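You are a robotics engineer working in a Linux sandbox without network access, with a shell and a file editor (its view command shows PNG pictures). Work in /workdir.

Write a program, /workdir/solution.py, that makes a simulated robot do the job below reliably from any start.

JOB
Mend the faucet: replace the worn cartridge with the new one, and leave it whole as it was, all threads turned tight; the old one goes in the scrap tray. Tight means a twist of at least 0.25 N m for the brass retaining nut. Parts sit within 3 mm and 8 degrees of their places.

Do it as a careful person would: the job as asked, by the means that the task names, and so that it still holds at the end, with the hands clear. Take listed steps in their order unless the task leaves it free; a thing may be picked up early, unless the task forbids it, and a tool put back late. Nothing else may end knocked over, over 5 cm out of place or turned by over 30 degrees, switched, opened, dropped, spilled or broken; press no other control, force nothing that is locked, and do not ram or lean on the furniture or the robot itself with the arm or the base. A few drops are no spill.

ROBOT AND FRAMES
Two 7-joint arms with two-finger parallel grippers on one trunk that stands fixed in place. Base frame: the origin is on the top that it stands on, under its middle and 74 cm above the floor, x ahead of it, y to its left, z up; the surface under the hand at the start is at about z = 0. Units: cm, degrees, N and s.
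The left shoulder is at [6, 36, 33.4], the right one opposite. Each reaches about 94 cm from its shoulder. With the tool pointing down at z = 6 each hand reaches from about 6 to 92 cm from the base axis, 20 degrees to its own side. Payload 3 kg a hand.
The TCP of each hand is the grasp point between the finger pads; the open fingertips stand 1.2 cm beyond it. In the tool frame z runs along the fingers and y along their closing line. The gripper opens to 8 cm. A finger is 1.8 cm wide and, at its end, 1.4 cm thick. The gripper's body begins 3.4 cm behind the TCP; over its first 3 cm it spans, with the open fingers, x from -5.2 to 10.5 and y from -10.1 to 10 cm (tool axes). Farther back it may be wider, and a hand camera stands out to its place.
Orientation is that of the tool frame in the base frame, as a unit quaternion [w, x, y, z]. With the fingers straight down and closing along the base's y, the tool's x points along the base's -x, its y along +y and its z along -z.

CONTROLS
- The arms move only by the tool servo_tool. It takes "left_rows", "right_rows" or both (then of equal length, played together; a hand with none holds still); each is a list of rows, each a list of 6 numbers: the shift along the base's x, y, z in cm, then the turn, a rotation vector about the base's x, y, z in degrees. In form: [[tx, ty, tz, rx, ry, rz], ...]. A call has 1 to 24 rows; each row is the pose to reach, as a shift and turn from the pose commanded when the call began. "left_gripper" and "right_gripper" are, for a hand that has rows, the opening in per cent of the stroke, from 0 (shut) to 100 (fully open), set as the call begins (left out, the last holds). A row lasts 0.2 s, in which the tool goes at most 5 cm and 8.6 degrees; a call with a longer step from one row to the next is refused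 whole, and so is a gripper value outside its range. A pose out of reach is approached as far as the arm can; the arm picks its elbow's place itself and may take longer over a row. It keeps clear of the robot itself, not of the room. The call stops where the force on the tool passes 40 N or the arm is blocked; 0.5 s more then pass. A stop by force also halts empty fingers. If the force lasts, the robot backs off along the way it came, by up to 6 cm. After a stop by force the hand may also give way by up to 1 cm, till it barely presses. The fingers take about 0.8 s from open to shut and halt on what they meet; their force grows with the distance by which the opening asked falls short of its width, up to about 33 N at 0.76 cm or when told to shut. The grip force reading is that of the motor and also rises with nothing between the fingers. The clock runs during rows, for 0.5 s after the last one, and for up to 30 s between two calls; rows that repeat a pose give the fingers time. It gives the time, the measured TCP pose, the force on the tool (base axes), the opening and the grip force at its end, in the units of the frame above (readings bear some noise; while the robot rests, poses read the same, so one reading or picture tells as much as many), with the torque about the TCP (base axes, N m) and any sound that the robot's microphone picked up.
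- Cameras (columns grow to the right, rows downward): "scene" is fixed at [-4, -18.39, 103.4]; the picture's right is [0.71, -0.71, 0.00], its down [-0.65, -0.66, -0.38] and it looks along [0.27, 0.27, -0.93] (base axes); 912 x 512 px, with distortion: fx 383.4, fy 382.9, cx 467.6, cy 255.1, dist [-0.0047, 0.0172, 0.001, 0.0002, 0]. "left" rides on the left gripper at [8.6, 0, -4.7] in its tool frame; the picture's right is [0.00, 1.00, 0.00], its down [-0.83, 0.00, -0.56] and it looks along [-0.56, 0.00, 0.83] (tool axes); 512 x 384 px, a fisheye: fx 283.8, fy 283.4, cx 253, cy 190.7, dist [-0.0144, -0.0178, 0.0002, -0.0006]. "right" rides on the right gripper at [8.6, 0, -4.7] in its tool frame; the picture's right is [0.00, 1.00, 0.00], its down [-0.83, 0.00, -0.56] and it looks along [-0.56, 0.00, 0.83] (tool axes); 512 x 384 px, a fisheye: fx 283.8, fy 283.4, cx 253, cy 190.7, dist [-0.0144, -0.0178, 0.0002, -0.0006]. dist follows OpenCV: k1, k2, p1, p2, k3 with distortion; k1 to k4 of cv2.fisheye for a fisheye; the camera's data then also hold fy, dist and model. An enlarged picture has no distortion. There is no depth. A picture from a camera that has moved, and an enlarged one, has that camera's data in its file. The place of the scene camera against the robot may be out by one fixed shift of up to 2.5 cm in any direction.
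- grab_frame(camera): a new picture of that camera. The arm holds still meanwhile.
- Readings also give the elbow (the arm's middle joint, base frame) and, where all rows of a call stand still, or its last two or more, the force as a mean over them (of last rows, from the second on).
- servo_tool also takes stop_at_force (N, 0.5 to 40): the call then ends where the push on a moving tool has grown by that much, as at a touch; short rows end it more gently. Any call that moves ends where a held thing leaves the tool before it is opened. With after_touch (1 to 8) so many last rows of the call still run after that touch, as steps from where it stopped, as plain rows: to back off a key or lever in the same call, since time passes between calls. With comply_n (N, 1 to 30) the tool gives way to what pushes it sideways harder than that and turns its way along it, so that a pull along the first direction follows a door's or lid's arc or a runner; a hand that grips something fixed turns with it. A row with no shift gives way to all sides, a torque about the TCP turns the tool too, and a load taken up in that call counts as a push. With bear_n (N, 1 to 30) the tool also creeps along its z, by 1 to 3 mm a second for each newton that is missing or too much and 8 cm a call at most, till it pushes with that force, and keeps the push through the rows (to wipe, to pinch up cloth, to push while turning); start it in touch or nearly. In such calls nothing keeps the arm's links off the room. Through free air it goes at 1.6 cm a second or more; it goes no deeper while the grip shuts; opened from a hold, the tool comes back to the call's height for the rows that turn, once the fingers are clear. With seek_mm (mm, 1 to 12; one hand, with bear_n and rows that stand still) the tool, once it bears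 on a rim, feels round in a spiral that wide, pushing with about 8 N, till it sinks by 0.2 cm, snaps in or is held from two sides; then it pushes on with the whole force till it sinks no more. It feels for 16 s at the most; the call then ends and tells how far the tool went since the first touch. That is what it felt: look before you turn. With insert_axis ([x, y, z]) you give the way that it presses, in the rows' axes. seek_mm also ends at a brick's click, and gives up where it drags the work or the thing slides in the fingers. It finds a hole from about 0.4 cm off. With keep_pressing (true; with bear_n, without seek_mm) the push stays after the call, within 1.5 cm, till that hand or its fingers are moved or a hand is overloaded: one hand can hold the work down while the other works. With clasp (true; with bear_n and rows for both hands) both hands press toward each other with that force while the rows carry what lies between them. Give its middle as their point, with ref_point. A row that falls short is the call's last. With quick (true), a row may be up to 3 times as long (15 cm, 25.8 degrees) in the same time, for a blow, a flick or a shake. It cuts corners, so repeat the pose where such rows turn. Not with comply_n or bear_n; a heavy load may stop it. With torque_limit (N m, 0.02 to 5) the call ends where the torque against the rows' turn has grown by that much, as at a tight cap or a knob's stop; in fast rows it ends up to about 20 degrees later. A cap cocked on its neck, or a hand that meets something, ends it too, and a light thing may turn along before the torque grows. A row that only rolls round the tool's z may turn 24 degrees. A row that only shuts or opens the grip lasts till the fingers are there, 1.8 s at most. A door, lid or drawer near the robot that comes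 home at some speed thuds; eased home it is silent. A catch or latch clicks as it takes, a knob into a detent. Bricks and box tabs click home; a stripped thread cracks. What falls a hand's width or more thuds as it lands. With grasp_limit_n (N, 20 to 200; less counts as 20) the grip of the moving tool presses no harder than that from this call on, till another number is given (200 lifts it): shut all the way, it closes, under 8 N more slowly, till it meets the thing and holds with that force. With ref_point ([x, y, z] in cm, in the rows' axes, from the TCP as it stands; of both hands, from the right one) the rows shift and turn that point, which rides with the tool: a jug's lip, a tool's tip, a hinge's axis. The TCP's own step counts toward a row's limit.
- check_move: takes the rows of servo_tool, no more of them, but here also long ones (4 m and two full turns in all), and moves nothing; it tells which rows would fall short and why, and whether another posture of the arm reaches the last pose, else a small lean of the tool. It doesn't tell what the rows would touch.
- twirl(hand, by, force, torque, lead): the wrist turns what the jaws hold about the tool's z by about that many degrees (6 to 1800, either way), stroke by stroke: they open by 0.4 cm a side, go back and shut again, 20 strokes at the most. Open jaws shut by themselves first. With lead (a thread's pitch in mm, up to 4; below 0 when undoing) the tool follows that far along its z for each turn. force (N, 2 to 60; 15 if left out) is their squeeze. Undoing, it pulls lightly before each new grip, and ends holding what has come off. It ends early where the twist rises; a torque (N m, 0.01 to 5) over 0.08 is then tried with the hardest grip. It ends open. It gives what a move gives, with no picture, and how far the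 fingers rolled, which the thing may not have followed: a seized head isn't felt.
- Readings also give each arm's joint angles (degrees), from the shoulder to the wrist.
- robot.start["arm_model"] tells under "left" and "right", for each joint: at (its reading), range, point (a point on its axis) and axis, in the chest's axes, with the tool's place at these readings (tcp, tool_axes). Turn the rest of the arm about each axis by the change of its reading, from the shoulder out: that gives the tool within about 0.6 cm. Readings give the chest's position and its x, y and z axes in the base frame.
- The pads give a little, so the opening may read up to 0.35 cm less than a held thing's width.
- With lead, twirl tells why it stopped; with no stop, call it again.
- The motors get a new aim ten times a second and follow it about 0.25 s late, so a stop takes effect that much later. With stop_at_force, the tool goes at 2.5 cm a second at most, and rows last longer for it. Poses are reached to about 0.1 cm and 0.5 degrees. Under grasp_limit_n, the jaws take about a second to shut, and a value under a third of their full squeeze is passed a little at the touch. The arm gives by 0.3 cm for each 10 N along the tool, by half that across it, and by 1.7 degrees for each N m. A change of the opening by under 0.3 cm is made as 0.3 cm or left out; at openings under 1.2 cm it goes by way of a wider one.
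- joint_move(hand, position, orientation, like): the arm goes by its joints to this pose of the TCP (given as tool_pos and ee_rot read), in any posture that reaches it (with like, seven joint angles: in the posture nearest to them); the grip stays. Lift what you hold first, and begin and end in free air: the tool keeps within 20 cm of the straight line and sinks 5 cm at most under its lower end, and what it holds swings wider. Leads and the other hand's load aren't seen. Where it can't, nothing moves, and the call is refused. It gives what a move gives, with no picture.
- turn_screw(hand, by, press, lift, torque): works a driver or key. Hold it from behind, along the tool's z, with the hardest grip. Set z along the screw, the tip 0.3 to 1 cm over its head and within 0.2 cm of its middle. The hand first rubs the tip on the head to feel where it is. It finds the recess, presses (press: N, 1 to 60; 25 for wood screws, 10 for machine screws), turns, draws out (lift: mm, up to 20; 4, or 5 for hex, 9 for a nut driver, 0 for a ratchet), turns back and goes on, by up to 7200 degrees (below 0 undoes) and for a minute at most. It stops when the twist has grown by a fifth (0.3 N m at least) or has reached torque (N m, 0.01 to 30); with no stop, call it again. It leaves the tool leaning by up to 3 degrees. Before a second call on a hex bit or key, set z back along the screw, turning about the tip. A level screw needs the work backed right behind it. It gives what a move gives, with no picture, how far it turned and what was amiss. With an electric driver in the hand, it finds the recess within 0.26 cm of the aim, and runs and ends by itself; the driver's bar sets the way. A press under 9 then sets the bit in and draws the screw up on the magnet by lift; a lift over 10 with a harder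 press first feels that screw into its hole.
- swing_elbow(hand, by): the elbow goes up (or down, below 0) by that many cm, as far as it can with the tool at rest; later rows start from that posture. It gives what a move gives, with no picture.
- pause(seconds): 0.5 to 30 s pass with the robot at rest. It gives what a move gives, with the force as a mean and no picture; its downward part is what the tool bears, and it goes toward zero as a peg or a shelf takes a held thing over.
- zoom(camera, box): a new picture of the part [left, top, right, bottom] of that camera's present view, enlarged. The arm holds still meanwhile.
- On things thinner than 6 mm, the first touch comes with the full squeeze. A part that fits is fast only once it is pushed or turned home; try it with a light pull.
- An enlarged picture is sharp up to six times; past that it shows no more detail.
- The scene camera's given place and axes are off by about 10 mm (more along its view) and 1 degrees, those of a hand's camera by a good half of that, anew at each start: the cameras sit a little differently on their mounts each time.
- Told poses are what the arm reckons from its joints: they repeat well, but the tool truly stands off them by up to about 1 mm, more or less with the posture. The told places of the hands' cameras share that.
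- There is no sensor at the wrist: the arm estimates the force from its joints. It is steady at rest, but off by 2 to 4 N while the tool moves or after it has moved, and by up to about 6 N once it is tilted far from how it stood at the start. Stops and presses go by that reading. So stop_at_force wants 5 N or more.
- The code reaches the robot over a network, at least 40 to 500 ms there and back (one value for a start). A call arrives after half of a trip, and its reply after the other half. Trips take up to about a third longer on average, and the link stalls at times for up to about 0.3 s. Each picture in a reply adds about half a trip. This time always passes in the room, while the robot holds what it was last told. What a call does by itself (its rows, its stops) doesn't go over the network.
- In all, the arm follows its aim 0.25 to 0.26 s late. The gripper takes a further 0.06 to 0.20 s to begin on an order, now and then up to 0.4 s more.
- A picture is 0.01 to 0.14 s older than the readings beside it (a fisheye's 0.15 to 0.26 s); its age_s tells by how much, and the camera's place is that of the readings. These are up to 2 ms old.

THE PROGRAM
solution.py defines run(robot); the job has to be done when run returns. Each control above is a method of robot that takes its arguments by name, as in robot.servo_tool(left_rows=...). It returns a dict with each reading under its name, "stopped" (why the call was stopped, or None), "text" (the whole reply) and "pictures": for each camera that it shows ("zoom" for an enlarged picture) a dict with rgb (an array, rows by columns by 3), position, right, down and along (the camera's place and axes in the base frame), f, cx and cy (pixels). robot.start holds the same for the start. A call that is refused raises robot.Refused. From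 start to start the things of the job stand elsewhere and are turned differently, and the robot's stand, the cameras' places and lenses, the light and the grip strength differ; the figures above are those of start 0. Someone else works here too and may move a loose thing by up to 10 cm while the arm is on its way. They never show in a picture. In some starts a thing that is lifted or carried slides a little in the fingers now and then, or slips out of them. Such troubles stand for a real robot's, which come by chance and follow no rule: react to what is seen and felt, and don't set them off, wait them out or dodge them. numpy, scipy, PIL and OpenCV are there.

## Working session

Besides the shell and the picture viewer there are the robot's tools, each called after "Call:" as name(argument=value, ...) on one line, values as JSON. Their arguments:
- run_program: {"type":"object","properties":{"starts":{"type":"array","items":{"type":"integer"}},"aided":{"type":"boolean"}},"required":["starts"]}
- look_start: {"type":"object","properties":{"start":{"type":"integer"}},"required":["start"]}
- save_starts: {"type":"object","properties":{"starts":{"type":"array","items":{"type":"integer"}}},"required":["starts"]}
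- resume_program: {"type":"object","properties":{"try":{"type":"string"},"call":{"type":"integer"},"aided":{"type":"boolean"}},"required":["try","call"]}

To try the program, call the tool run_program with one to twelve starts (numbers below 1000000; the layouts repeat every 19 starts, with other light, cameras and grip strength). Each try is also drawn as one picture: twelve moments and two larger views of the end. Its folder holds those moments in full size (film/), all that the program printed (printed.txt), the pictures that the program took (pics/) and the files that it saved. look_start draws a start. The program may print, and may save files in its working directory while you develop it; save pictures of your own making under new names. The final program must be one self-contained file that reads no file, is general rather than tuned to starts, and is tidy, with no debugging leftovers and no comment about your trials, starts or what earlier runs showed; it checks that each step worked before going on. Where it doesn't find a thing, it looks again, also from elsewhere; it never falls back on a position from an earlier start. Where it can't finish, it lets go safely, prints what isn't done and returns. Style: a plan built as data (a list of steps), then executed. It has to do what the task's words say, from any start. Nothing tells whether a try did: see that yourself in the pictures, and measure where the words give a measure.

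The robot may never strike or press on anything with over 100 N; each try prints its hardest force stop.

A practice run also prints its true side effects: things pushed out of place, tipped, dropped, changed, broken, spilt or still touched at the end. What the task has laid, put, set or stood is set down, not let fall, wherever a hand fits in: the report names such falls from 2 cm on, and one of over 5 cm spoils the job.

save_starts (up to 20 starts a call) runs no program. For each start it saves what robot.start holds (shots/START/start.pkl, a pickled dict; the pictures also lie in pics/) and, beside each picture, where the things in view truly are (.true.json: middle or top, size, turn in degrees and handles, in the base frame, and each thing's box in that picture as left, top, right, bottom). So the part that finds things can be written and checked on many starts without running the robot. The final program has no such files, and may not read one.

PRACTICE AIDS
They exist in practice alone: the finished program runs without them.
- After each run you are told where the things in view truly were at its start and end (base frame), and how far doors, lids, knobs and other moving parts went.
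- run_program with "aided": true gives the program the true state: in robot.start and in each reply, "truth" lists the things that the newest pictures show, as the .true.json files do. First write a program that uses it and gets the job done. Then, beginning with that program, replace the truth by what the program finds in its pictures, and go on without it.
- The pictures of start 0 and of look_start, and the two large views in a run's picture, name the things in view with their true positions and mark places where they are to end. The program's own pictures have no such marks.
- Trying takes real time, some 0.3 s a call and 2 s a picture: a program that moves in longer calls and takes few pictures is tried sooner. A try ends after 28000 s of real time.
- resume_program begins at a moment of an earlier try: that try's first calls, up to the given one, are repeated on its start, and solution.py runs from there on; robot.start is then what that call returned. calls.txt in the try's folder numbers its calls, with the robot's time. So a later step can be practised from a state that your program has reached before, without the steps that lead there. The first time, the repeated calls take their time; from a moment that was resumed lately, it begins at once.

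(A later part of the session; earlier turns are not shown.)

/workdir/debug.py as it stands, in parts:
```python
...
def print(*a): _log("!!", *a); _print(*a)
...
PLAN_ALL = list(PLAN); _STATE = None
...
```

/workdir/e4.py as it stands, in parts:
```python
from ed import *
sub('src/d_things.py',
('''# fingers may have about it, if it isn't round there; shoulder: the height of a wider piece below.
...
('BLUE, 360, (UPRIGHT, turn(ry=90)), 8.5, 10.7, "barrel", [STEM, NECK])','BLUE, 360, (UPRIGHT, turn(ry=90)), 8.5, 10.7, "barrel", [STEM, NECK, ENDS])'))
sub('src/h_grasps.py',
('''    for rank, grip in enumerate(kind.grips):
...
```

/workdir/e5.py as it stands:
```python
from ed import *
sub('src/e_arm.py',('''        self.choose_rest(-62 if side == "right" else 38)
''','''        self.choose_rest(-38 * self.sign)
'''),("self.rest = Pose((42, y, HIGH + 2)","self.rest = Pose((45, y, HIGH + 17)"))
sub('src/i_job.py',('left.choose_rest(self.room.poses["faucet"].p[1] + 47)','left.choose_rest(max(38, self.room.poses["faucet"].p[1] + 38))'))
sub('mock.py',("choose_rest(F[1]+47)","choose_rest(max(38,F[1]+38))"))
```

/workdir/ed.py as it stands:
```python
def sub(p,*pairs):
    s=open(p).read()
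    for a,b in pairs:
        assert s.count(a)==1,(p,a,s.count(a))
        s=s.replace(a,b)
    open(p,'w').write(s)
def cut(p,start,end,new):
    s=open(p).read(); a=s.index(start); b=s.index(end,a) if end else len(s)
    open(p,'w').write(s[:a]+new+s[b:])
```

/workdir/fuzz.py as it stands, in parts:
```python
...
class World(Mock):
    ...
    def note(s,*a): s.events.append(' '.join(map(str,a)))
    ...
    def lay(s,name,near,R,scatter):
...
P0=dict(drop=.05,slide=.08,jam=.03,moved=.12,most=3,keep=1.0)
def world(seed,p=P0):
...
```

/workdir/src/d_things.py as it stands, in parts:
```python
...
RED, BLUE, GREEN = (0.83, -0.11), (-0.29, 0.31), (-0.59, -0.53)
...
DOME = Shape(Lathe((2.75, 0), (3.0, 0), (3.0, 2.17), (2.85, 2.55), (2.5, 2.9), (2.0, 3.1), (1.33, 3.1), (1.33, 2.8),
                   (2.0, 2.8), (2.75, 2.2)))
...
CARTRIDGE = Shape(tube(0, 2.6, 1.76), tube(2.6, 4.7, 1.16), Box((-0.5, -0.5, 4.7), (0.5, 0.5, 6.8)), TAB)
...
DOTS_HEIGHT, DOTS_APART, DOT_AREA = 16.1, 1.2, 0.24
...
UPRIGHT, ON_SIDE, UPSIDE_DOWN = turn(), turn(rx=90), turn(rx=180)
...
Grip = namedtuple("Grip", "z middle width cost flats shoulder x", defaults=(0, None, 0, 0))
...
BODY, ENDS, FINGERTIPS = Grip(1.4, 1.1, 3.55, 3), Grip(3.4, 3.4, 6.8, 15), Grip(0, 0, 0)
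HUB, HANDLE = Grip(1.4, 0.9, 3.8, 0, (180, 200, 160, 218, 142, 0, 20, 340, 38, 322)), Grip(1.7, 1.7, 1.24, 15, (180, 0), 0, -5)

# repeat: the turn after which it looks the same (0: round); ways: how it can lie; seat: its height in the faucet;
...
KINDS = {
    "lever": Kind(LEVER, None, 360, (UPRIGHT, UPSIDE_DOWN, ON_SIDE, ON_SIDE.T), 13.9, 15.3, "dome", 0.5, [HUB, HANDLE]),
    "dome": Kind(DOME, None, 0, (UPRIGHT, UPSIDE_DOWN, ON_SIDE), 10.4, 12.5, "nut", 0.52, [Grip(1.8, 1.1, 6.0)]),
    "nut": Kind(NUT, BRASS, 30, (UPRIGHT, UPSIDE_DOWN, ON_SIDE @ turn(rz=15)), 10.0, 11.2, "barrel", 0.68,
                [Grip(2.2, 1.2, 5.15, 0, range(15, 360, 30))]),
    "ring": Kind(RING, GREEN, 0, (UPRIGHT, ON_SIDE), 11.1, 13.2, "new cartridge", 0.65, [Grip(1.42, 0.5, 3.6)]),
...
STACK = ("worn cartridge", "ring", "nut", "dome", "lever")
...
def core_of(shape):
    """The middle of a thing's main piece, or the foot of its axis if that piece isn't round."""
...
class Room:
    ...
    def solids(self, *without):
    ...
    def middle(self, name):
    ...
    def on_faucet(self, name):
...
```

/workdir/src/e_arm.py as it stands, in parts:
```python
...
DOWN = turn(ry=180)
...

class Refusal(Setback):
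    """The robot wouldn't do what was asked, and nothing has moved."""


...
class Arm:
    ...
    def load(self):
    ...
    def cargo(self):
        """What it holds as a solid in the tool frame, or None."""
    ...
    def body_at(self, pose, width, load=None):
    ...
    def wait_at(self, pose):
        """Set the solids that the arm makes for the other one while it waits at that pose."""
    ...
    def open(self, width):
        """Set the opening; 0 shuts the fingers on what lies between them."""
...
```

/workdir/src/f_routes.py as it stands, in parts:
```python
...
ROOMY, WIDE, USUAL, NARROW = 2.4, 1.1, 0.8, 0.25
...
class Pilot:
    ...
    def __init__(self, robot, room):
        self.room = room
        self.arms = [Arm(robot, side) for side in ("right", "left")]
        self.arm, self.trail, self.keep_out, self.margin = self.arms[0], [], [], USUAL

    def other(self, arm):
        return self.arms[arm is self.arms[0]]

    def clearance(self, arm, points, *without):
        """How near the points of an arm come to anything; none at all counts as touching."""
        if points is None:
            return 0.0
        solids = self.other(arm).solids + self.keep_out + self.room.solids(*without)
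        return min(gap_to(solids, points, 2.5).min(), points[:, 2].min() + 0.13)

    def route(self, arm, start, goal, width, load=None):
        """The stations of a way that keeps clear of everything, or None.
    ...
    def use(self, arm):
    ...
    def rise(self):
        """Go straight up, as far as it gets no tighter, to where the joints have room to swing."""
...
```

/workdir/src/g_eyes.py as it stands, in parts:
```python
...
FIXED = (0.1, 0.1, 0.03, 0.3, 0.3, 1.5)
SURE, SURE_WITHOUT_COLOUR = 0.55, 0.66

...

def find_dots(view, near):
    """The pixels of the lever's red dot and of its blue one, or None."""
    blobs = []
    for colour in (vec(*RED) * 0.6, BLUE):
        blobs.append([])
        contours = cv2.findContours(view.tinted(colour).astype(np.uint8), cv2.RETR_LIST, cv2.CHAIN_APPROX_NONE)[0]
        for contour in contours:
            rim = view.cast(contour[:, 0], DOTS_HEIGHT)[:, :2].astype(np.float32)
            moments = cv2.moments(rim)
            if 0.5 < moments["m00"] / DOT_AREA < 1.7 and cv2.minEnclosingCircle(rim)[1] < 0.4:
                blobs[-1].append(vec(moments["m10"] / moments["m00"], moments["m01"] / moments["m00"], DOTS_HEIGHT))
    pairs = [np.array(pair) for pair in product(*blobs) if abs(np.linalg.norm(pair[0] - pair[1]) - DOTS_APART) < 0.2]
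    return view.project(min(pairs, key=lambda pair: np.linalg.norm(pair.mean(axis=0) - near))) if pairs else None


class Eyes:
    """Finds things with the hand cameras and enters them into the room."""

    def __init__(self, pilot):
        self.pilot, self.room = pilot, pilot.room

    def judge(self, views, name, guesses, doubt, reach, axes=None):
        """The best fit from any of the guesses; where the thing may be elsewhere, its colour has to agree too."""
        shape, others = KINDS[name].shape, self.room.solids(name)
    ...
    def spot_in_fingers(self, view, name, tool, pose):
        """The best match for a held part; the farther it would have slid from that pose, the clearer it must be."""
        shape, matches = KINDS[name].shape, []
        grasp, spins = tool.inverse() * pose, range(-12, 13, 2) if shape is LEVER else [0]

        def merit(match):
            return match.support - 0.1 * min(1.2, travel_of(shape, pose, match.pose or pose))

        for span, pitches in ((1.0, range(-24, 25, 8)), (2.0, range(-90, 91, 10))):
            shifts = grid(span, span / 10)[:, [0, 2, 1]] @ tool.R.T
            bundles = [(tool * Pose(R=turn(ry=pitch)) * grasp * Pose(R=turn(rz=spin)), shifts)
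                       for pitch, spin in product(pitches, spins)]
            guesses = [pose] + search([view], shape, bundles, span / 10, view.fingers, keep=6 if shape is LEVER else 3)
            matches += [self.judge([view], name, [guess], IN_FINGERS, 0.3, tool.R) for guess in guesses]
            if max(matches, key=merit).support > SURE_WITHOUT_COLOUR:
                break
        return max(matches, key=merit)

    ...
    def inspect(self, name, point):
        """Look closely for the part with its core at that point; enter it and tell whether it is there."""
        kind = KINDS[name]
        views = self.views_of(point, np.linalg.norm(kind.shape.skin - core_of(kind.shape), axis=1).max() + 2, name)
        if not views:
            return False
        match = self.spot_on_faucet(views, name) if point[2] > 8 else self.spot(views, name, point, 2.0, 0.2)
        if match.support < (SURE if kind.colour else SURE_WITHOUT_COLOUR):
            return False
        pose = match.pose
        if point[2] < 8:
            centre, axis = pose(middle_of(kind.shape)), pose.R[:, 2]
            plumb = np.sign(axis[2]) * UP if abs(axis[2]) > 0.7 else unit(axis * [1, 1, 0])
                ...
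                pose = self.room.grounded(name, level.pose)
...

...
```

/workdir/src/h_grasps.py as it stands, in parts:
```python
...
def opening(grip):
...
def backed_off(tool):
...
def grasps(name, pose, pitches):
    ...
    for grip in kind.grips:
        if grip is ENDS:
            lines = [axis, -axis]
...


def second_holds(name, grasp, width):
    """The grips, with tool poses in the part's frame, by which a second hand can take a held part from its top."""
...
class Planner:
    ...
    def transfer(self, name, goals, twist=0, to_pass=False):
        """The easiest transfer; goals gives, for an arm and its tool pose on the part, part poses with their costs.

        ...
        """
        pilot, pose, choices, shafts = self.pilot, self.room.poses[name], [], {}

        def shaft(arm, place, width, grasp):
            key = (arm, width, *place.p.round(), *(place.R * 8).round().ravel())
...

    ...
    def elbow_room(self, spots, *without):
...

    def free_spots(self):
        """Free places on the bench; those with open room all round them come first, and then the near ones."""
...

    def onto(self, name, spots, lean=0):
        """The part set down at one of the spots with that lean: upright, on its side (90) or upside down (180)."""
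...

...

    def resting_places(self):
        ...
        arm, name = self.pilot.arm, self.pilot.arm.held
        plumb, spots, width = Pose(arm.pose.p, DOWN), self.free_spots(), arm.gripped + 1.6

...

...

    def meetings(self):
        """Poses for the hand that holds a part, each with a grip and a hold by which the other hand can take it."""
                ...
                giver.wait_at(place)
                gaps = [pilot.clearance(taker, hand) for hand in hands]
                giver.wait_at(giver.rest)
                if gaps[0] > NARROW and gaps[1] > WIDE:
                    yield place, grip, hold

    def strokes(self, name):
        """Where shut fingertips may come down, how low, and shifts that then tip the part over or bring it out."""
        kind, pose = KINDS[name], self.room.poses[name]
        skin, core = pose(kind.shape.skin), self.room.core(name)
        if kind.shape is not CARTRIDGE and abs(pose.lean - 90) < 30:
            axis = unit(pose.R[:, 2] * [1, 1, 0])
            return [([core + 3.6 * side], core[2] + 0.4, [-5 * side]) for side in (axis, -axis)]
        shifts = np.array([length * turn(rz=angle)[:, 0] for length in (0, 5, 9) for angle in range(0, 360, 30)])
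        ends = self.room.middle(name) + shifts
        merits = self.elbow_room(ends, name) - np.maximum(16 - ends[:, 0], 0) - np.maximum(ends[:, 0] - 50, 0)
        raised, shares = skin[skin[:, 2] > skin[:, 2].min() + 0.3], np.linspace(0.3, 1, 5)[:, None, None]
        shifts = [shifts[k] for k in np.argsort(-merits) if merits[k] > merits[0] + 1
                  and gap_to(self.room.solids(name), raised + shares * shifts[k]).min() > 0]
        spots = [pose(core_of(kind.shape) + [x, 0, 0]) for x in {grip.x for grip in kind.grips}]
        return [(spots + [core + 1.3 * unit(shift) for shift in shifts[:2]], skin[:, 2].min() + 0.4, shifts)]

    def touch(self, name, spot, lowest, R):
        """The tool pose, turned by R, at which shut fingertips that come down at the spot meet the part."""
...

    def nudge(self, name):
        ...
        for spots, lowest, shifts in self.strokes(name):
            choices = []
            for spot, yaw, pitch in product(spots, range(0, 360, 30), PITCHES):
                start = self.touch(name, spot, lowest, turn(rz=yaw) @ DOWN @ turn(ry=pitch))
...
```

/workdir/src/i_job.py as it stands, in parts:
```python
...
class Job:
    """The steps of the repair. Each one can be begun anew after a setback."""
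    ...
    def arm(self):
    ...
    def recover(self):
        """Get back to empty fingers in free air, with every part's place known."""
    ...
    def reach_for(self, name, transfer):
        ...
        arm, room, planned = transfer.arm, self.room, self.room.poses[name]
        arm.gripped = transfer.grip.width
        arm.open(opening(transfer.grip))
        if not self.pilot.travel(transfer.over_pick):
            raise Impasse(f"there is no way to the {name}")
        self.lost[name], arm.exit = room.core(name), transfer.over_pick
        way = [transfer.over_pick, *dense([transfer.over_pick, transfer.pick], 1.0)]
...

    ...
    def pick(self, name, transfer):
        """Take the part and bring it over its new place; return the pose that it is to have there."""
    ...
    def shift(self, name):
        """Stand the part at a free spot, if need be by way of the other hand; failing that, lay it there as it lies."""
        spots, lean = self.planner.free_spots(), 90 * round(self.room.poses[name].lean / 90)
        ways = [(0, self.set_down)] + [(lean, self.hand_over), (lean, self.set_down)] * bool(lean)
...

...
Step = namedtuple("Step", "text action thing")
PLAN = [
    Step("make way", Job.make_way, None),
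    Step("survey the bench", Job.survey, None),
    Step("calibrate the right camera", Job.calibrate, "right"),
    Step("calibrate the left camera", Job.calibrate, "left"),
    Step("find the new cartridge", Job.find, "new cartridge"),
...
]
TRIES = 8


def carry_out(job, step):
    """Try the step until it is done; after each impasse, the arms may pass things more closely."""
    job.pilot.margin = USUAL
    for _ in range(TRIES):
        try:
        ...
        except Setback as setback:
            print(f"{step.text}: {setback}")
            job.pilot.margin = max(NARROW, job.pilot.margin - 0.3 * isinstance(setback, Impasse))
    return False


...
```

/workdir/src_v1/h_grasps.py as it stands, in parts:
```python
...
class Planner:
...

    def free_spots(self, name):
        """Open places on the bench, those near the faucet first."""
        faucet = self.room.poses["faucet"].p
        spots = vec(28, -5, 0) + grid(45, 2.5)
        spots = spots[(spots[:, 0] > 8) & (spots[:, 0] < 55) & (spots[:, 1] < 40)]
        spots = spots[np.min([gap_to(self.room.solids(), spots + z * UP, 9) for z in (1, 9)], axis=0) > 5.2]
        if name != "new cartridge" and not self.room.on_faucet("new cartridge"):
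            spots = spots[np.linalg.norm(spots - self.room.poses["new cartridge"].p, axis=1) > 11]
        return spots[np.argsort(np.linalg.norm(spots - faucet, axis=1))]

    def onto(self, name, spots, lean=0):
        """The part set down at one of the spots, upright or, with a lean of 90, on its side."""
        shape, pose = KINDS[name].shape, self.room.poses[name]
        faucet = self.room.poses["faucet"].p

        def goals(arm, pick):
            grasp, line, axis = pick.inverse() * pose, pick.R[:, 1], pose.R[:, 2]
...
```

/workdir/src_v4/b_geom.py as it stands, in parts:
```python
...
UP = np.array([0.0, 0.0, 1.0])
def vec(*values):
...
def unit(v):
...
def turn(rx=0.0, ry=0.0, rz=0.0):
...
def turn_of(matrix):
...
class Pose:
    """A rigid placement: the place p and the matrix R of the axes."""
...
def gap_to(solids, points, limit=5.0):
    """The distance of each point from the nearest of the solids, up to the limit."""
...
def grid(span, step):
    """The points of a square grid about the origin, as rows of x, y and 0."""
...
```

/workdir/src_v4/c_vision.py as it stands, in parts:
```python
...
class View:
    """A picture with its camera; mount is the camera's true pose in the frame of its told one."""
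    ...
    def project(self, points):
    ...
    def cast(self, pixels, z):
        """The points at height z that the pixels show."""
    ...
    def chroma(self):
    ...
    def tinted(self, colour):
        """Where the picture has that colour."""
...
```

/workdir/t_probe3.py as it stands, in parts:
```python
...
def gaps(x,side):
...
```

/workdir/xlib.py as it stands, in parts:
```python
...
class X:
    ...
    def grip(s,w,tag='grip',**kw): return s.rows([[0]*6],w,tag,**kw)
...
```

```bash
cd /workdir; python3 - <<'E'
import re,pickle,glob,collections
import numpy as np
rows=collections.defaultdict(list)
for l in open('runs/045_start98/log.txt'):
    m=re.match(r'\[(\d+) \d+s\]\s+j(\d+) lever: \[\s*(\S+)\s+(\S+)\s+(\S+)\s*\] y(\S+) l(\S+) sup (\S+)',l)
    if m:
        try: d=pickle.load(open(f'runs/045_start98/j{int(m.group(2)):03d}.pkl','rb'))
        except Exception as e: continue
        if len(d['views'])>=2: rows[int(m.group(1))].append([float(x) for x in m.groups()[2:]])
for c,r in rows.items():
    b=max(r,key=lambda x:x[-1]); print(c,b,end=' | ')
E
```

```text
141 [36.11, -31.58, 1.75, -176.9, 91.5, 0.66] | 153 [36.1, -31.54, 1.79, -176.1, 90.2, 0.72] | 446 [36.07, -31.56, 1.77, -177.7, 89.6, 0.71] | 473 [43.99, -29.94, 1.76, 8.1, 91.4, 0.41] | 485 [36.48, -35.65, 1.85, -169.3, 90.1, 0.74] | 510 [37.53, -39.5, 1.88, -159.9, 89.3, 0.68] | 541 [36.33, -35.81, 1.74, 173.5, 86.8, 0.66] | 553 [36.32, -35.81, 1.8, 172.2, 90.4, 0.62] | 565 [36.31, -35.71, 1.8, 173.5, 85.9, 0.65] | 577 [36.34, -35.84, 1.75, 172.7, 90.3, 0.63] | 589 [36.32, -35.72, 1.84, 173.6, 87.0, 0.63] | 604 [41.9, -61.39, 1.84, 1.6, 95.3, 0.47] | 616 [40.65, -64.83, 2.49, 0.2, 96.2, 0.43] | 633 [25.87, -4.44, 4.34, -89.3, 92.8, 0.37] | 651 [38.01, 5.89, 1.83, 78.3, 89.9, 0.4] | 668 [17.09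, -66.44, 1.57, 177.2, 90.7, 0.42] | 681 [18.91, 1.37, 4.1, 88.0, 101.0, 0.25] | 694 [28.61, 16.05, -0.33, 0.2, 9.9, 0.32] | 714 [26.34, 27.78, 2.03, 0.6, 92.9, 0.44] | 737 [36.35, -35.82, 1.76, 174.7, 87.4, 0.53] | 755 [36.32, -35.84, 1.7, 173.6, 87.5, 0.64] | 770 [14.51, -66.92, 0.01, 180.0, 5.9, 0.37] | 795 [25.81, -4.54, 4.21, -89.0, 92.0, 0.38] | 812 [-10.24, -20.48, 1.7, -90.4, 87.9, 0.38] | 826 [15.98, -66.3, 1.67, 175.3, 97.5, 0.41] | 843 [15.29, 4.03, 1.83, 90.2, 92.0, 0.5] | 858 [25.85, 4.8, 4.36, 90.3, 93.6, 0.45] | 884 [25.11, 27.62, 1.94, 0.2, 93.3, 0.49] | 911 [36.33, -35.83, 1.71, 173.4, 86.7, 0.64] | 923 [36.42, -35.91, 1.68, 175.5, 91.1, 0.54] | 935 [36.35, -35.78, 1.79, 173.7, 87.9, 0.66] | 947 [36.34, -35.85, 1.76, 172.7, 90.9, 0.65] | 959 [36.32, -35.76, 1.79, 173.6, 87.3, 0.64] | 974 [42.15, -61.34, 1.96, 2.6, 96.5, 0.52] | 986 [37.07, -65.42, 1.92, 0.1, 96.8, 0.45] | 1002 [30.15, -4.43, 1.88, -87.9, 84.8, 0.4] | 1019 [38.22, 6.88, 1.75, 78.2, 90.1, 0.42] | 1036 [1.04, -64.85, -0.01, 179.8, 15.9, 0.45] | 1049 [19.06, 3.46, 4.03, 90.3, 95.3, 0.18] | 1062 [29.18, 16.58, 1.57, -90.6, 91.9, 0.43] | 1078 [19.3, 13.47, 2.27, 179.1, 101.5, 0.39] | 1094 [25.03, 27.6, 1.89, 0.3, 94.7, 0.44] | 1117 [36.34, -35.81, 1.76, 174.7, 87.7, 0.56] | 1135 [36.31, -35.81, 1.73, 173.5, 86.9, 0.66] | 1160 [36.86, -39.7, 1.87, -164.8, 88.5, 0.73] | 1191 [35.87, -35.51, 1.72, 165.7, 87.4, 0.63] | 1203 [35.85, -35.47, 1.78, 164.2, 90.1, 0.64] | 1215 [35.86, -35.43, 1.79, 165.7, 87.4, 0.67] | 1240 [35.4, -39.6, 1.79, 178.8, 90.7, 0.63] | 1252 [35.41, -39.62, 1.82, 179.0, 90.7, 0.64] | 1270 [35.38, -39.6, 1.71, 178.3, 87.1, 0.65] | 1282 [35.4, -39.57, 1.78, 179.1, 88.8, 0.64] | 1294 [35.39, -39.61, 1.77, 179.5, 89.2, 0.62] | 1312 [35.41, -39.58, 1.75, 179.0, 88.8, 0.62] | 1330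 [35.38, -39.6, 1.72, 178.3, 87.2, 0.69] | 1361 [35.51, -35.45, 1.74, 154.2, 86.9, 0.6] | 1373 [35.48, -35.45, 1.75, 152.5, 89.9, 0.69] | 1399 [34.16, -39.2, 1.82, 165.6, 90.7, 0.69] | 1424 [33.67, -43.79, 1.81, 177.4, 90.1, 0.65] | 1436 [33.63, -43.78, 1.78, 175.7, 89.6, 0.53] | 1451 [33.71, -43.84, 1.78, 177.3, 89.5, 0.6] | 1463 [41.55, -39.97, 1.95, -4.9, 98.3, 0.32] | 1475 [33.72, -43.87, 1.83, 177.5, 90.0, 0.6] | 1487 [33.68, -43.84, 1.79, 177.3, 89.4, 0.57] | 1499 [33.76, -43.82, 1.79, 179.9, 89.2, 0.6] | 1518 [30.16, -5.36, 1.89, -87.3, 83.6, 0.44] | 1531 [16.02, -66.49, 1.66, 177.6, 90.7, 0.39] | 1549 [38.04, 6.06, 2.04, 78.3, 89.3, 0.43] | 1562 [15.84, 5.66, 1.84, 88.2, 85.6, 0.22] | 1575 [27.79, 16.06, -0.11, -88.9, 5.1, 0.42] | 1591 [20.28, 15.8, 2.7, -90.5, 92.2, 0.39] | 1619 [33.63, -43.82, 1.76, 175.4, 90.3, 0.58] | 1633 [14.28, -66.89, -0.03, 180.0, 5.5, 0.39] | 1645 [33.74, -43.83, 1.76, -180.0, 89.1, 0.61] | 1657 [37.16, -65.4, 1.83, 0.3, 90.7, 0.41] | 1669 [-8.05, -21.47, 1.71, -90.3, 91.7, 0.26] | 1685 [27.47, -5.4, 1.87, -88.9, 173.0, 0.42] | 1700 [-10.15, -61.25, 1.79, -90.6, 91.3, 0.38] | 1721 [38.02, 4.37, 1.88, -102.2, 85.3, 0.36] | 1745 [15.79, 16.98, 1.64, -89.8, 94.2, 0.44] | 1780 [33.69, -43.81, 1.8, 177.2, 88.7, 0.58] | 1795 [33.66, -43.8, 1.79, 177.0, 90.2, 0.65] | 1808 [33.66, -43.8, 1.76, 177.4, 90.2, 0.61] | 1820 [33.65, -43.82, 1.76, 175.4, 90.2, 0.56] | 1834 [33.73, -43.86, 1.85, 177.4, 89.9, 0.62] | 1846 [33.73, -43.84, 1.76, -179.9, 89.3, 0.65] | 1858 [33.72, -43.82, 1.75, 179.9, 89.3, 0.6] | 1877 [30.15, -4.44, 1.9, -87.9, 84.0, 0.39] | 1890 [16.38, -66.29, 1.72, 175.3, 97.2, 0.41] | 1907 [38.0, 5.96, 1.8, 78.3, 90.5, 0.42] | 1927 [29.11, 24.52, 2.08, 90.2, 94.6, 0.45] | 1943 [15.81, 17.09, 1.95, -89.8, 93.4, 0.43] | 1971 [33.66, -43.79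, 1.79, 175.3, 90.3, 0.55] | 1985 [15.02, -66.95, -0.02, -179.9, 5.8, 0.36] | 1997 [33.74, -43.81, 1.78, 179.9, 88.6, 0.64] | 2009 [33.71, -43.82, 1.77, 179.7, 89.3, 0.6] | 2021 [-8.05, -19.22, 1.68, 90.4, 91.7, 0.29] | 2043 [-6.04, -60.76, 1.74, 177.6, 102.5, 0.37] | 2060 [38.15, 4.84, 1.8, -103.6, 85.5, 0.34] | 2081 [25.64, 0.94, 3.96, 93.7, 95.4, 0.34] | 2106 [26.07, 27.63, 1.9, 0.1, 93.2, 0.42] | 2130 [33.69, -43.81, 1.75, 179.3, 88.9, 0.57] | 2145 [33.68, -43.8, 1.79, 177.2, 90.2, 0.66] | 2158 [33.67, -43.79, 1.79, 177.4, 90.3, 0.65] | 2170 [33.67, -43.8, 1.81, 176.9, 90.2, 0.65] | 2184 [33.75, -43.83, 1.77, 179.9, 89.0, 0.6] | 2196 [40.56, -40.2, 2.28, -7.5, 95.9, 0.34] | 2208 [33.69, -43.86, 1.83, 177.3, 90.0, 0.57] | 2227 [28.17, -2.81, -0.17, -90.3, 0.3, 0.42] | 2240 [15.76, -66.33, 1.67, 175.2, 98.1, 0.44] | 2258 [38.21, 6.85, 1.85, 78.2, 90.1, 0.43] | 2278 [29.14, 24.6, 1.98, 90.0, 94.3, 0.44] | 2294 [19.59, 24.61, 1.76, 89.5, 81.5, 0.41] | 2310 [27.3, 26.13, -0.08, -0.8, 7.4, 0.47] | 2333 [33.65, -43.81, 1.79, 175.4, 90.2, 0.57] | 2347 [15.04, -66.9, -0.01, 180.0, 5.8, 0.37] | 2359 [33.7, -43.84, 1.78, 177.7, 90.1, 0.64] | 2371 [36.2, -65.43, 1.95, 0.2, 96.6, 0.44] | 2383 [-8.05, -19.45, 1.73, -90.4, 91.7, 0.27] | 2405 [-6.04, -60.75, 1.67, 177.6, 102.6, 0.38] | 2422 [36.33, -0.07, 1.8, 77.0, 97.4, 0.37] | 2438 [15.44, -1.16, 2.47, -89.8, 97.9, 0.45] | 2464 [25.82, 24.05, 1.84, -1.4, 86.7, 0.47] | 2488 [33.71, -43.84, 1.78, 177.2, 90.1, 0.6] | 2503 [33.66, -43.79, 1.81, 176.7, 90.2, 0.63] | 2515 [33.67, -43.81, 1.78, 177.5, 90.2, 0.66] | 2527 [33.66, -43.8, 1.84, 176.9, 90.1, 0.64] | 2541 [33.69, -43.86, 1.82, 177.4, 89.8, 0.59] | 2553 [33.69, -43.83, 1.83, 177.7, 88.7, 0.7] | 2585 [34.65, -48.15, 1.79, -162.8, 92.7, 0.63] | 2597 [34.66, -48.17, 1.87, -163.4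, 91.2, 0.72] | 2622 [36.14, -52.04, 1.66, -146.7, 88.5, 0.53] | 2634 [36.17, -52.16, 1.74, -149.9, 91.5, 0.51] | 2646 [36.15, -52.16, 1.8, -150.7, 89.9, 0.59] | 2658 [36.17, -52.17, 1.8, -150.6, 90.3, 0.57] | 2670 [36.16, -52.15, 1.79, -150.4, 90.6, 0.58] | 2695 [15.67, -63.49, 2.04, -178.7, 84.7, 0.42] | 2714 [27.33, -7.83, 1.98, -90.0, 173.6, 0.34] | 2731 [38.2, 6.89, 1.78, 78.2, 90.1, 0.43] | 2744 [16.44, 3.28, 2.15, 90.3, 175.6, 0.24] | 2757 [27.85, 16.24, -0.37, -89.4, 7.6, 0.45] | 2773 [15.8, 16.96, 1.92, -89.9, 93.0, 0.38] | 2789 [28.3, 26.18, -0.51, -0.9, 7.5, 0.43] | 2813 [14.7, -66.99, 0.02, -179.9, 5.7, 0.37] | 2825 [36.2, -52.19, 1.78, -149.7, 92.2, 0.52] | 2845 [38.55, -20.47, 1.56, 78.9, 90.4, 0.34] | 2860 [11.09, -65.95, 2.25, -180.0, 173.0, 0.42] | 2872 [-7.46, -17.2, 1.91, 90.1, 177.7, 0.25] | 2900 [37.99, 4.26, 1.87, -102.2, 85.6, 0.36] | 2946 [36.17, -52.16, 1.82, -150.6, 90.0, 0.59] | 2958 [36.16, -52.17, 1.78, -150.3, 91.5, 0.6] | 2970 [36.18, -52.16, 1.82, -150.7, 90.4, 0.61] | 2982 [36.17, -52.16, 1.81, -150.6, 90.5, 0.58] | 2994 [36.17, -52.17, 1.81, -150.1, 90.4, 0.56] | 3019 [15.77, -63.43, 1.96, -178.9, 84.8, 0.43] | 3038 [28.19, -3.26, -0.2, -90.0, 0.5, 0.39] | 3056 [38.22, 6.82, 1.98, 78.2, 89.8, 0.43] | 3080 [15.81, 17.1, 1.71, -90.0, 93.6, 0.41] | 3110 [14.75, -67.01, 0.09, 180.0, 5.5, 0.38] | 3122 [36.17, -52.15, 1.8, -150.6, 90.1, 0.58] | 3142 [38.53, -20.5, 1.56, 79.2, 91.7, 0.31] | 3157 [11.05, -65.57, 2.07, -179.9, 176.3, 0.45] | 3169 [-8.42, -19.47, 0.32, -89.8, 8.0, 0.25] | 3197 [37.97, 4.19, 1.88, -102.3, 85.5, 0.36] | 3213 [27.71, 15.92, 2.03, -87.4, 170.0, 0.43] | 3229 [19.29, 13.7, 2.76, 179.4, 102.2, 0.36] | 
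```

```bash
cd /workdir; rm -rf src_v5; cp -r src src_v5; cat > e1.py <<'E'
from ed import *
cut('src/g_eyes.py','def find_dots','class Eyes','''def find_dots(view, near):
    """The pixels of the lever's red dot and of its blue one, or None. Their size counts against their distance."""
    blobs = []
    for colour in (vec(*RED) * 0.6, BLUE):
        blobs.append([])
        contours = cv2.findContours(view.tinted(colour).astype(np.uint8), cv2.RETR_LIST, cv2.CHAIN_APPROX_NONE)[0]
        for contour in contours:
            rim = view.cast(contour[:, 0], DOTS_HEIGHT)[:, :2].astype(np.float32)
            area, x, y = (cv2.moments(rim)[key] for key in ("m00", "m10", "m01"))
            if area > max(0.2 * DOT_AREA, 0.6 * np.pi * cv2.minEnclosingCircle(rim)[1] ** 2):
                blobs[-1].append((vec(x / area, y / area, DOTS_HEIGHT), area))
    pairs = []
    for (red, red_area), (blue, blue_area) in product(*blobs):
        scale = np.linalg.norm(red - blue) / DOTS_APART
        if 0.6 < scale < 1.6 and all(0.5 < area / DOT_AREA / scale ** 2 < 1.9 for area in (red_area, blue_area)):
            pairs.append(np.array([red, blue]))
    return view.project(min(pairs, key=lambda pair: np.linalg.norm(pair.mean(axis=0) - near))) if pairs else None


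''')
sub('src/g_eyes.py',
 ("SURE, SURE_WITHOUT_COLOUR = 0.55, 0.66","SURE, VERY_SURE = 0.55, 0.66"),
 ("if max(matches, key=merit).support > SURE_WITHOUT_COLOUR:","if max(matches, key=merit).support > VERY_SURE:"),
 ("if match.support < (SURE if kind.colour else SURE_WITHOUT_COLOUR):","if match.support < (VERY_SURE if kind.shape is DOME or point[2] > 8 and not kind.colour else SURE):"))
sub('src/d_things.py',
 ("""HUB, HANDLE = Grip(1.4, 0.9, 3.8, 0, (180, 200, 160, 218, 142, 0, 20, 340, 38, 322)), Grip(1.7, 1.7, 1.24, 15, (180, 0), 0, -5)
""","""HUB = Grip(1.4, 0.9, 3.8, 0, (180, 200, 160, 218, 142, 0, 20, 340, 38, 322))
HANDLE, BLADE = Grip(1.7, 1.7, 1.24, 15, (180, 0), 0, -5), Grip(1.72, 1.72, 0.85, 15, None, 0, -5)
"""),
 ('''0.5, [HUB, HANDLE]),''','''0.5,
                  [HUB, HANDLE, BLADE]),'''))
sub('src/e_arm.py',
 ('''class Refusal(Setback):''','''class Overdue(Setback):
    """A step has taken so long that more tries are of no use."""


class Refusal(Setback):'''))
sub('src/f_routes.py',
 ('''[], [], USUAL

''','''[], [], USUAL
        self.deadline = np.inf

    @property
    def time(self):
        return max(arm.reply["time_s"] for arm in self.arms)

    def mind_time(self):
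        if self.time > self.deadline:
            raise Overdue("it takes too long")

'''),
 ('''        choices = []
        for arm, further, yaw''','''        self.mind_time()
        choices = []
        for arm, further, yaw'''))
sub('src/h_grasps.py',
 ("        if grip is ENDS:","        if grip is ENDS or grip is BLADE:"),
 ("        pilot, pose, choices, shafts = self.pilot, self.room.poses[name], [], {}\n","        pilot, pose, choices, shafts = self.pilot, self.room.poses[name], [], {}\n        pilot.mind_time()\n"),
 ("core[2] + 0.4, [-5 * side])","skin[:, 2].max() - 0.2, [-5 * side])"),
 ("plumb, spots, width = Pose(arm.pose.p, DOWN), self.free_spots(), arm.gripped + 1.6","plumb, spots, width = Pose(arm.pose.p, DOWN), self.free_spots(name), arm.gripped + 1.6"))
cut('src/h_grasps.py','    def free_spots','    def onto','''    def free_spots(self, name):
        """Free places on the bench; those with open room all round them come first, and then the near ones.

        Unless the part comes from the faucet, the place had better be new to it, and handy for the arm that stands
        farther from the faucet: the nearer one may not be able to fold enough to bring it there.
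        """
        spots, faucet = vec(30, -5, 0) + grid(35, 2.5), self.room.poses["faucet"].p
        spots = spots[(spots[:, 0] > 8) & (spots[:, 0] < 55) & (self.elbow_room(spots) > 6.5)]
        costs = np.linalg.norm(spots - faucet, axis=1) / 10 - self.elbow_room(spots, *STACK)
        if name not in self.room.poses or not self.room.on_faucet(name):
            shoulder = max((arm.shoulder for arm in self.pilot.arms), key=lambda point: np.linalg.norm(point - faucet))
            costs += 8 * (abs(np.linalg.norm((spots - shoulder)[:, :2], axis=1) - 54) > 20) + 4 * (spots[:, 0] < 16)
            costs += 4 * sum(np.linalg.norm((spots - pick.p)[:, :2], axis=1) < 8 for part, pick in self.tried if part == name)
        return spots[np.argsort(costs)]

''')
sub('src/i_job.py',
 ("self.planner.free_spots(), 90","self.planner.free_spots(name), 90"),
 ('''        arm.gripped = transfer.grip.width
        arm.open(opening(transfer.grip))
''','''        arm.gripped = transfer.grip.width
        if self.pilot.clearance(arm, arm.body_at(arm.pose, opening(transfer.grip))) < NARROW:
            self.pilot.rise()
        arm.open(opening(transfer.grip))
'''),
 ("TRIES = 8\n","TRIES, SECONDS_A_STEP = 8, 720\n"),
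 ("    job.pilot.margin = USUAL\n","    job.pilot.margin, job.pilot.deadline = USUAL, job.pilot.time + SECONDS_A_STEP\n"),
 ('''            print(f"{step.text}: {setback}")
''','''            print(f"{step.text}: {setback}")
            if isinstance(setback, Overdue):
                break
'''))
E
python3 e1.py && ./build.sh && cat > t96c.py <<'E'
from dev import *
import json
from PIL import Image
def pic(p):
    j=json.load(open(p+'.json')); j['rgb']=np.array(Image.open(p+'.png').convert('RGB')); return j
for run in sorted(glob.glob('runs/04[45]_start*')):
    R=run+'/pics/'; Z=sorted(glob.glob(R+'*_zoom.png'))[:20]
    w=[p for p in sorted(glob.glob(R+'*_right.png')) if p<Z[0]][-1]
    grey=np.median(View(pic(w[:-4])).chroma(),axis=(0,1)); row=[]
    F=vec(*pickle.load(open(run+'/state2.pkl','rb'))['room']['faucet'][0])+DOTS_HEIGHT*UP
    for z in Z:
        v=View(pic(z[:-4]),None,grey); d=find_dots(v,F)
        row.append('-' if d is None else '%.1f'%np.linalg.norm(v.cast(d,DOTS_HEIGHT).mean(axis=0)-F))
    print(run[-12:],' '.join(row))
E
OMP_NUM_THREADS=1 python3 t96c.py
```

```text
1924 solution.py
/044_start75 0.5 0.5 0.5 0.4 0.3 0.2 0.4 0.5 0.4 0.5 0.5 0.7 0.6 0.6 0.6 0.5 0.6 0.7 0.7 0.7
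/044_start77 0.4 0.7 0.9 1.1 1.2 0.4 0.4 0.4 1.0 0.8 0.6 0.6 0.7 0.9 1.0 0.8 0.6 0.4 0.7 0.6
/044_start78 0.2 0.3 0.3 0.2 0.7 0.9 0.1 0.7 0.9 0.7 0.6 0.6 0.5 0.4 0.3 0.4 0.6 0.5 0.5 0.6
/044_start80 0.6 0.7 0.7 0.5 0.5 0.4 0.6 0.8 0.8 0.8 0.8 0.7 0.8 0.9 1.0 0.9 0.7 0.5 0.6 0.6
/044_start82 0.4 0.3 0.3 0.4 0.6 0.7 0.4 0.6 0.6 0.4 - 0.9 0.7 0.4 0.5 - 0.5 0.7 0.9 -
/044_start84 0.5 0.7 0.7 0.2 0.6 0.4 0.6 1.0 1.3 1.1 0.8 0.7 1.0 1.1 1.4 - 0.3 0.4 0.4 -
/044_start86 1.2 1.1 1.0 0.5 0.3 0.2 1.3 1.6 1.2 1.3 0.5 0.7 0.8 0.9 1.0 1.0 0.6 0.7 0.7 0.6
/044_start87 0.2 0.4 0.6 0.6 0.6 0.2 0.2 0.1 0.5 0.4 0.4 0.2 0.5 0.6 0.7 0.3 0.3 0.2 0.5 0.4
/044_start88 0.3 0.4 0.5 0.3 0.5 0.3 0.2 0.5 0.8 0.7 0.7 0.4 0.4 0.3 0.3 0.1 0.6 0.9 0.6 0.5
/044_start89 0.4 0.3 0.3 0.5 0.9 0.9 0.3 1.0 1.2 0.9 0.5 0.7 0.6 0.2 0.7 0.6 0.6 0.8 1.3 1.1
/044_start91 1.0 0.7 0.7 1.1 1.2 1.5 1.0 0.3 0.5 0.2 0.9 1.0 0.6 0.5 0.6 1.1 1.0 1.1 1.1 -
/044_start92 0.4 0.4 0.5 0.3 0.1 0.3 0.4 0.5 0.6 0.6 0.6 0.5 0.5 0.7 0.9 1.0 0.5 0.8 0.8 0.6
045_start100 0.8 1.4 1.4 2.0 2.2 1.6 1.0 0.6 1.3 0.9 0.5 0.6 0.6 0.9 1.0 0.9 0.5 0.3 0.4 0.2
045_start101 0.8 0.4 0.4 0.3 0.9 0.3 0.6 1.2 1.2 1.0 0.7 0.6 0.2 0.6 0.5 0.8 1.0 1.2 1.1 0.7
045_start102 0.5 0.7 0.7 0.5 0.4 0.3 0.5 0.7 0.7 0.8 0.6 0.6 0.5 0.4 0.7 0.6 0.6 1.0 0.9 0.8
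045_start104 0.7 0.5 0.5 1.0 1.2 1.3 0.6 0.6 0.7 0.1 0.5 0.5 0.2 0.7 1.0 1.3 0.6 0.5 0.9 0.5
045_start107 0.3 0.4 0.2 0.3 0.6 0.3 0.4 0.9 0.7 0.5 1.1 0.8 0.8 0.6 0.3 0.4 1.1 1.1 0.8 0.9
045_start109 0.7 0.5 0.7 1.3 1.9 2.1 0.5 1.5 1.6 0.9 2.3 2.3 2.3 1.9 1.2 1.4 2.2 1.8 1.4 2.1
045_start111 1.0 1.0 1.2 0.9 0.8 0.4 0.9 1.0 1.3 1.4 0.7 1.2 1.2 1.3 1.4 1.2 0.9 0.8 1.0 1.0
045_start112 0.4 0.6 0.6 0.3 0.2 0.4 0.4 0.8 0.8 0.8 1.0 0.8 1.1 0.8 0.3 - - - - 0.2
045_start130 0.1 0.7 0.7 0.8 0.9 0.4 0.3 0.2 0.8 0.7 0.3 0.6 0.7 0.8 1.1 0.5 0.2 0.4 1.1 0.9
/045_start95 0.6 0.8 0.7 0.4 0.1 0.4 0.8 1.2 0.6 0.7 0.5 0.8 0.6 0.3 0.1 0.7 0.7 0.5 0.6 0.7
/045_start96 1.8 0.3 1.1 0.4 0.4 1.8 1.3 0.5 1.4 1.4 1.8 0.3 1.1 0.4 0.4 1.8 1.3 0.5 1.4 1.4
/045_start98 1.1 1.1 1.1 1.6 1.6 1.7 1.1 0.5 0.7 0.5 0.5 1.2 1.0 0.5 0.3 - - - - -
```

```bash
cd /workdir; grep mount runs/044_start8[24]/log.txt | cut -c1-120; cat > t_side.py <<'E'
from fuzz import *
import fuzz
def case(seed,at,yaw,way,name='lever'):
    rob,job=world(seed,dict(P0,most=0)); _d=fuzz._d; _d.print=lambda *a:rob.note('!!',*a)
    rob.lay(name,vec(*at,0),turn(rz=yaw)@way,.01); job.room.poses[name]=rob.W.poses[name]; t0=time.time()
    ok=carry_out(job,next(s for s in PLAN if s.action is Job.install and s.thing==name))
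    print(ok,seed,at,yaw,f'{time.time()-t0:.0f}s',rob.calls,' | '.join(rob.events)[:900],flush=True)
if __name__=='__main__':
    rng=np.random.default_rng(int(sys.argv[1]))
    if sys.argv[1]=='0': case(3,(36.1,-30.4),-177,ON_SIDE)
    for i in range(int(sys.argv[2])):
        case(int(rng.integers(19)),(round(rng.uniform(15,45)),round(rng.uniform(-42,-10))),round(rng.uniform(0,360)),[ON_SIDE,ON_SIDE.T][rng.integers(2)])
E
export OMP_NUM_THREADS=1; timeout 280 python3 t_side.py 0 4 > s0.txt 2>&1 & timeout 280 python3 t_side.py 1 5 > s1.txt 2>&1; wait; cat s0.txt s1.txt
```

```text
runs/044_start82/log.txt:[58 233s]  mount [-0.33  0.33  0.48] [ 0.13 -0.09 -0.47] views 10 lens [ 8.58  0.01 -4.74] grey
runs/044_start82/log.txt:[100 442s]  mount [-0.53 -0.09  0.48] [-0.36 -0.03  1.  ] views 9 lens [ 8.57  0.02 -4.71] grey
runs/044_start84/log.txt:[58 224s]  mount [ 0.52  0.31 -0.24] [-0.37 -0.39 -0.04] views 10 lens [ 8.58 -0.01 -4.75] grey
runs/044_start84/log.txt:[100 413s]  mount [-0.02 -0.23 -0.46] [ 0.62 -0.28 -0.04] views 9 lens [ 8.6  -0.01 -4.71] grey
True 3 (36.1, -30.4) -177 12s 118 plan lever 0s None | plan lever 0s None | plan lever 3s L w0.85 (41,-30)y-177/15>(42,-33)y-87/15 | !! put on the lever: the right hand doesn't get to the lever | plan lever 0s None | plan lever 0s None | plan lever 1s L w0.85 (36,-35)y-45>(46,-30)y-45 | !! put on the lever: the hands find no place to pass the lever | plan lever 0s None | plan lever 0s None | plan lever 1s L w0.85 (46,-30)y-45>(36,-35)y-45 | plan lever 1s R w3.8 (45,-38)y160>(22,-0)y160
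False 16 (23, -41) 6 148s 962 plan lever 0s None | plan lever 0s None | plan lever 0s None | plan lever 0s None | plan lever 0s None | plan lever 0s None | plan lever 0s None | plan lever 0s None | plan lever 0s None | plan lever 0s None | plan lever 0s None | plan lever 0s None | plan lever 0s None | plan lever 0s None | plan lever 0s None | plan lever 0s None | plan lever 0s None | plan lever 0s None | plan lever 0s None | plan lever 0s None | !! put on the lever: the lever isn't in its seat | plan lever 0s None | plan lever 0s None | plan lever 0s None | plan lever 0s None | plan lever 0s None | plan lever 0s None | plan lever 0s None | plan lever 0s None | plan lever 0s None | plan lever 0s None | plan lever 0s None | plan lever 0s None | plan lever 0s None | plan lever 0s None | plan lever 0s None | plan lever 0s None | plan lever 0s None | plan lever 0s None | plan lever 0s None | plan lever 0s None | !! put on
False 3 (42, -23) 263 67s 236 plan lever 0s None | plan lever 0s None | plan lever 1s None | plan lever 1s None | plan lever 0s None | plan lever 0s None | plan lever 1s None | plan lever 1s None | plan lever 0s None | plan lever 0s None | plan lever 1s None | plan lever 1s None | plan lever 0s None | plan lever 0s None | plan lever 1s None | plan lever 1s None | plan lever 0s None | plan lever 0s None | plan lever 1s None | plan lever 1s None | !! put on the lever: the lever isn't in its seat | plan lever 0s None | plan lever 0s None | plan lever 1s None | plan lever 1s None | !! put on the lever: no hand can move the lever | plan lever 0s None | plan lever 0s None | plan lever 1s None | plan lever 1s None | plan lever 0s None | plan lever 0s None | plan lever 1s None | plan lever 1s None | plan lever 0s None | plan lever 0s None | plan lever 1s None | plan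 lever 1s None | !! put on the lever: no hand can move the l
True 8 (44, -37) 342 6s 61 plan lever 0s None | plan lever 0s None | plan lever 2s L w0.85 (39,-35)y162/15>(43,-8)y162/15 | plan lever 1s R w3.8 (48,-10)y0>(22,10)y180
False 4 (28, -16) 147 37s 53 plan lever 0s None | plan lever 0s None | plan lever 1s None | plan lever 1s None | !! put on the lever: no hand can move the lever | plan lever 0s None | plan lever 0s None | plan lever 1s None | plan lever 1s None | !! put on the lever: no hand can move the lever | plan lever 0s None | plan lever 0s None | plan lever 1s None | plan lever 1s None | !! put on the lever: no hand can move the lever | plan lever 0s None | plan lever 0s None | plan lever 1s None | plan lever 1s None | !! put on the lever: no hand can move the lever | plan lever 0s None | plan lever 0s None | plan lever 1s None | plan lever 1s None | !! put on the lever: no hand can move the lever | plan lever 0s None | plan lever 0s None | plan lever 1s None | plan lever 1s None | !! put on the lever: no hand can move the lever | plan lever 0s None | plan lever 0s None | plan lever 1s None | plan lever 1s None | !! put on th
False 12 (16, -18) 194 41s 76 plan lever 0s None | plan lever 0s None | plan lever 1s None | plan lever 1s None | !! put on the lever: no hand can move the lever | plan lever 0s None | plan lever 0s None | plan lever 1s None | plan lever 1s None | !! put on the lever: no hand can move the lever | plan lever 0s None | plan lever 0s None | plan lever 1s None | plan lever 1s None | !! put on the lever: no hand can move the lever | plan lever 0s None | plan lever 0s None | plan lever 1s None | plan lever 1s None | !! put on the lever: no hand can move the lever | plan lever 0s None | plan lever 0s None | plan lever 1s None | plan lever 1s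 None | !! put on the lever: no hand can move the lever | plan lever 0s None | plan lever 0s None | plan lever 1s None | plan lever 1s None | !! put on the lever: no hand can move the lever | plan lever 0s None | plan lever 0s None | plan lever 1s None | plan lever 1s None | !! put on th
True 15 (39, -32) 163 4s 65 plan lever 0s None | plan lever 0s None | plan lever 1s R w0.85 (44,-33)y-17/15>(52,-16)y-17/15 | plan lever 1s R w3.8 (47,-15)y18>(23,10)y160
True 18 (27, -35) 94 5s 67 plan lever 0s None | plan lever 0s None | plan lever 1s R w0.85 (28,-40)y-86/40>(44,-30)y-41/40 | plan lever 1s R w3.8 (40,-28)y38>(22,5)y180
```

```bash
cd /workdir; cat > e2.py <<'E'
from ed import *
sub('src/h_grasps.py',
('''                gaps = [pilot.clearance(taker, hand) for hand in hands]
                giver.wait_at(giver.rest)
                if gaps[0] > NARROW and gaps[1] > WIDE:
                    yield place, grip, hold
''','''                roomy = pilot.clearance(taker, hands[0]) > NARROW and pilot.clearance(taker, hands[1]) > WIDE
                way = roomy and pilot.route(taker, taker.pose, backed_off(pick), opening(grip))
                giver.wait_at(giver.rest)
                if way:
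                    yield place, grip, hold
'''))
E
python3 e2.py; cat > t_side2.py <<'E'
from fuzz import *
import fuzz
from mock import blame
_d=fuzz._d
for seed,at,yaw,way in [(3,(36.1,-30.4),-177,ON_SIDE),(3,(36.1,-30.4),-177,ON_SIDE.T),(3,(36,-35),-45,ON_SIDE),(3,(36,-35),135,ON_SIDE)]:
    rob,job=world(seed,dict(P0,most=0)); _d.print=lambda *a:rob.note('!!',*a); name='lever'
    rob.lay(name,vec(*at,0),turn(rz=yaw)@way,.01); job.room.poses[name]=rob.W.poses[name]
    def ho(_):
        g=job.arm; holds=list(second_holds(name,g.grasp,g.gripped)); t0=time.time()
        M=list(job.planner.meetings())
        print(g.side,'holds',[round(h.yaw) for _,h in holds],'meetings',len(M),f'{time.time()-t0:.0f}s',[bool(job.pilot.route(g,g.pose,m[0],g.width,g.cargo())) for m in M[:10]], g.grasp.p, turn_of(g.grasp.R).round())
        job.recover()
    job.hand_over=ho
    for i in range(3): job.shift(name)
E
OMP_NUM_THREADS=1 timeout 400 python3 t_side2.py
```

```text
left holds [0, -38, 180] meetings 43 8s [True, True, True, True, True, True, True, True, True, True] [-4.83   1.72   1.294] [  16. -119.  119.]
left holds [0, -20, -38, 180] meetings 61 9s [True, True, True, True, True, True, True, True, True, True] [-4.667  1.72   1.794] [  21. -116.  116.]
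left holds [0, -20, -38, 180] meetings 62 9s [True, True, True, True, True, True, True, True, True, True] [-4.664  1.72   1.803] [  22. -116.  116.]
left holds [0, 38, 180] meetings 34 5s [True, True, True, True, True, True, True, True, True, True] [4.83  1.72  1.294] [ 89. -12.  12.]
left holds [0, 38, 180] meetings 34 5s [True, True, True, True, True, True, True, True, True, True] [4.832 1.72  1.284] [ 89. -12.  12.]
left holds [0, 38, 180] meetings 57 8s [True, True, True, True, True, True, True, True, True, True] [-4.826 -1.72   1.308] [ -16. -119. -119.]
left holds [0, -38, 180] meetings 43 8s [True, True, True, True, True, True, True, True, True, True] [-4.83   1.72   1.294] [  16. -119.  119.]
left holds [0, -38, 180] meetings 43 8s [True, True, True, True, True, True, True, True, True, True] [-4.827  1.72   1.304] [  16. -119.  119.]
left holds [0, -38, 180] meetings 42 8s [True, True, True, True, True, True, True, True, True, True] [-4.833  1.72   1.28 ] [  16. -119.  119.]
right holds [0, -38, 180] meetings 35 7s [True, True, True, True, True, True, True, True, True, True] [ 4.83  -1.72   1.294] [-89. -12. -12.]
right holds [0, -20, -38, 180] meetings 60 11s [True, True, True, True, True, True, True, True, True, True] [ 4.667 -1.72   1.794] [-89. -17. -17.]
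right holds [0, -20, -38, 180] meetings 60 11s [True, True, True, True, True, True, True, True, True, True] [ 4.664 -1.72   1.803] [-89. -17. -17.]
```

```bash
cd /workdir; cat > e3.py <<'E'
from ed import *
cut('src/h_grasps.py','    def strokes','    def touch','''    def strokes(self, name):
        """Where shut fingertips may come down, how low, and shifts that then tip the part over or bring it out."""
        kind, pose = KINDS[name], self.room.poses[name]
        skin, core = pose(kind.shape.skin), self.room.core(name)
        if kind.shape is not CARTRIDGE and abs(pose.lean - 90) < 30:
            axis = unit(pose.R[:, 2] * [1, 1, 0])
            yield from (([core + 3.6 * side], skin[:, 2].max() - 0.2, [-5 * side]) for side in (axis, -axis))
        shifts = np.array([length * turn(rz=angle)[:, 0] for length in (0, 5, 9) for angle in range(0, 360, 30)])
        ends = self.room.middle(name) + shifts
        merits = self.elbow_room(ends, name) - np.maximum(16 - ends[:, 0], 0) - np.maximum(ends[:, 0] - 50, 0)
        raised, shares = skin[skin[:, 2] > skin[:, 2].min() + 0.3], np.linspace(0.3, 1, 5)[:, None, None]
        shifts = [shifts[k] for k in np.argsort(-merits) if merits[k] > merits[0] + 1
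                  and gap_to(self.room.solids(name), raised + shares * shifts[k]).min() > 0]
        spots = [pose(core_of(kind.shape) + [x, 0, 0]) for x in {grip.x for grip in kind.grips}]
        yield spots + [core + 1.3 * unit(shift) for shift in shifts[:2]], skin[:, 2].min() + 0.4, shifts

''')
E
python3 e3.py; cat > x1.py <<'E'
PLAN = [Step("right the lever", Job.shift, "lever"), PLAN_ALL[-1]]; PLAN_ALL.append(PLAN[0])
E
python3 resume.py 045_start98 6 6 x1.py; export OMP_NUM_THREADS=1; (nohup python3 fuzz.py 300-330 > f0.txt 2>&1 &) ; (nohup python3 fuzz.py 124 162 115 267 331-350 > f1.txt 2>&1 &)
```

```text
2013 solution.py
try 045_start98 call 153
```

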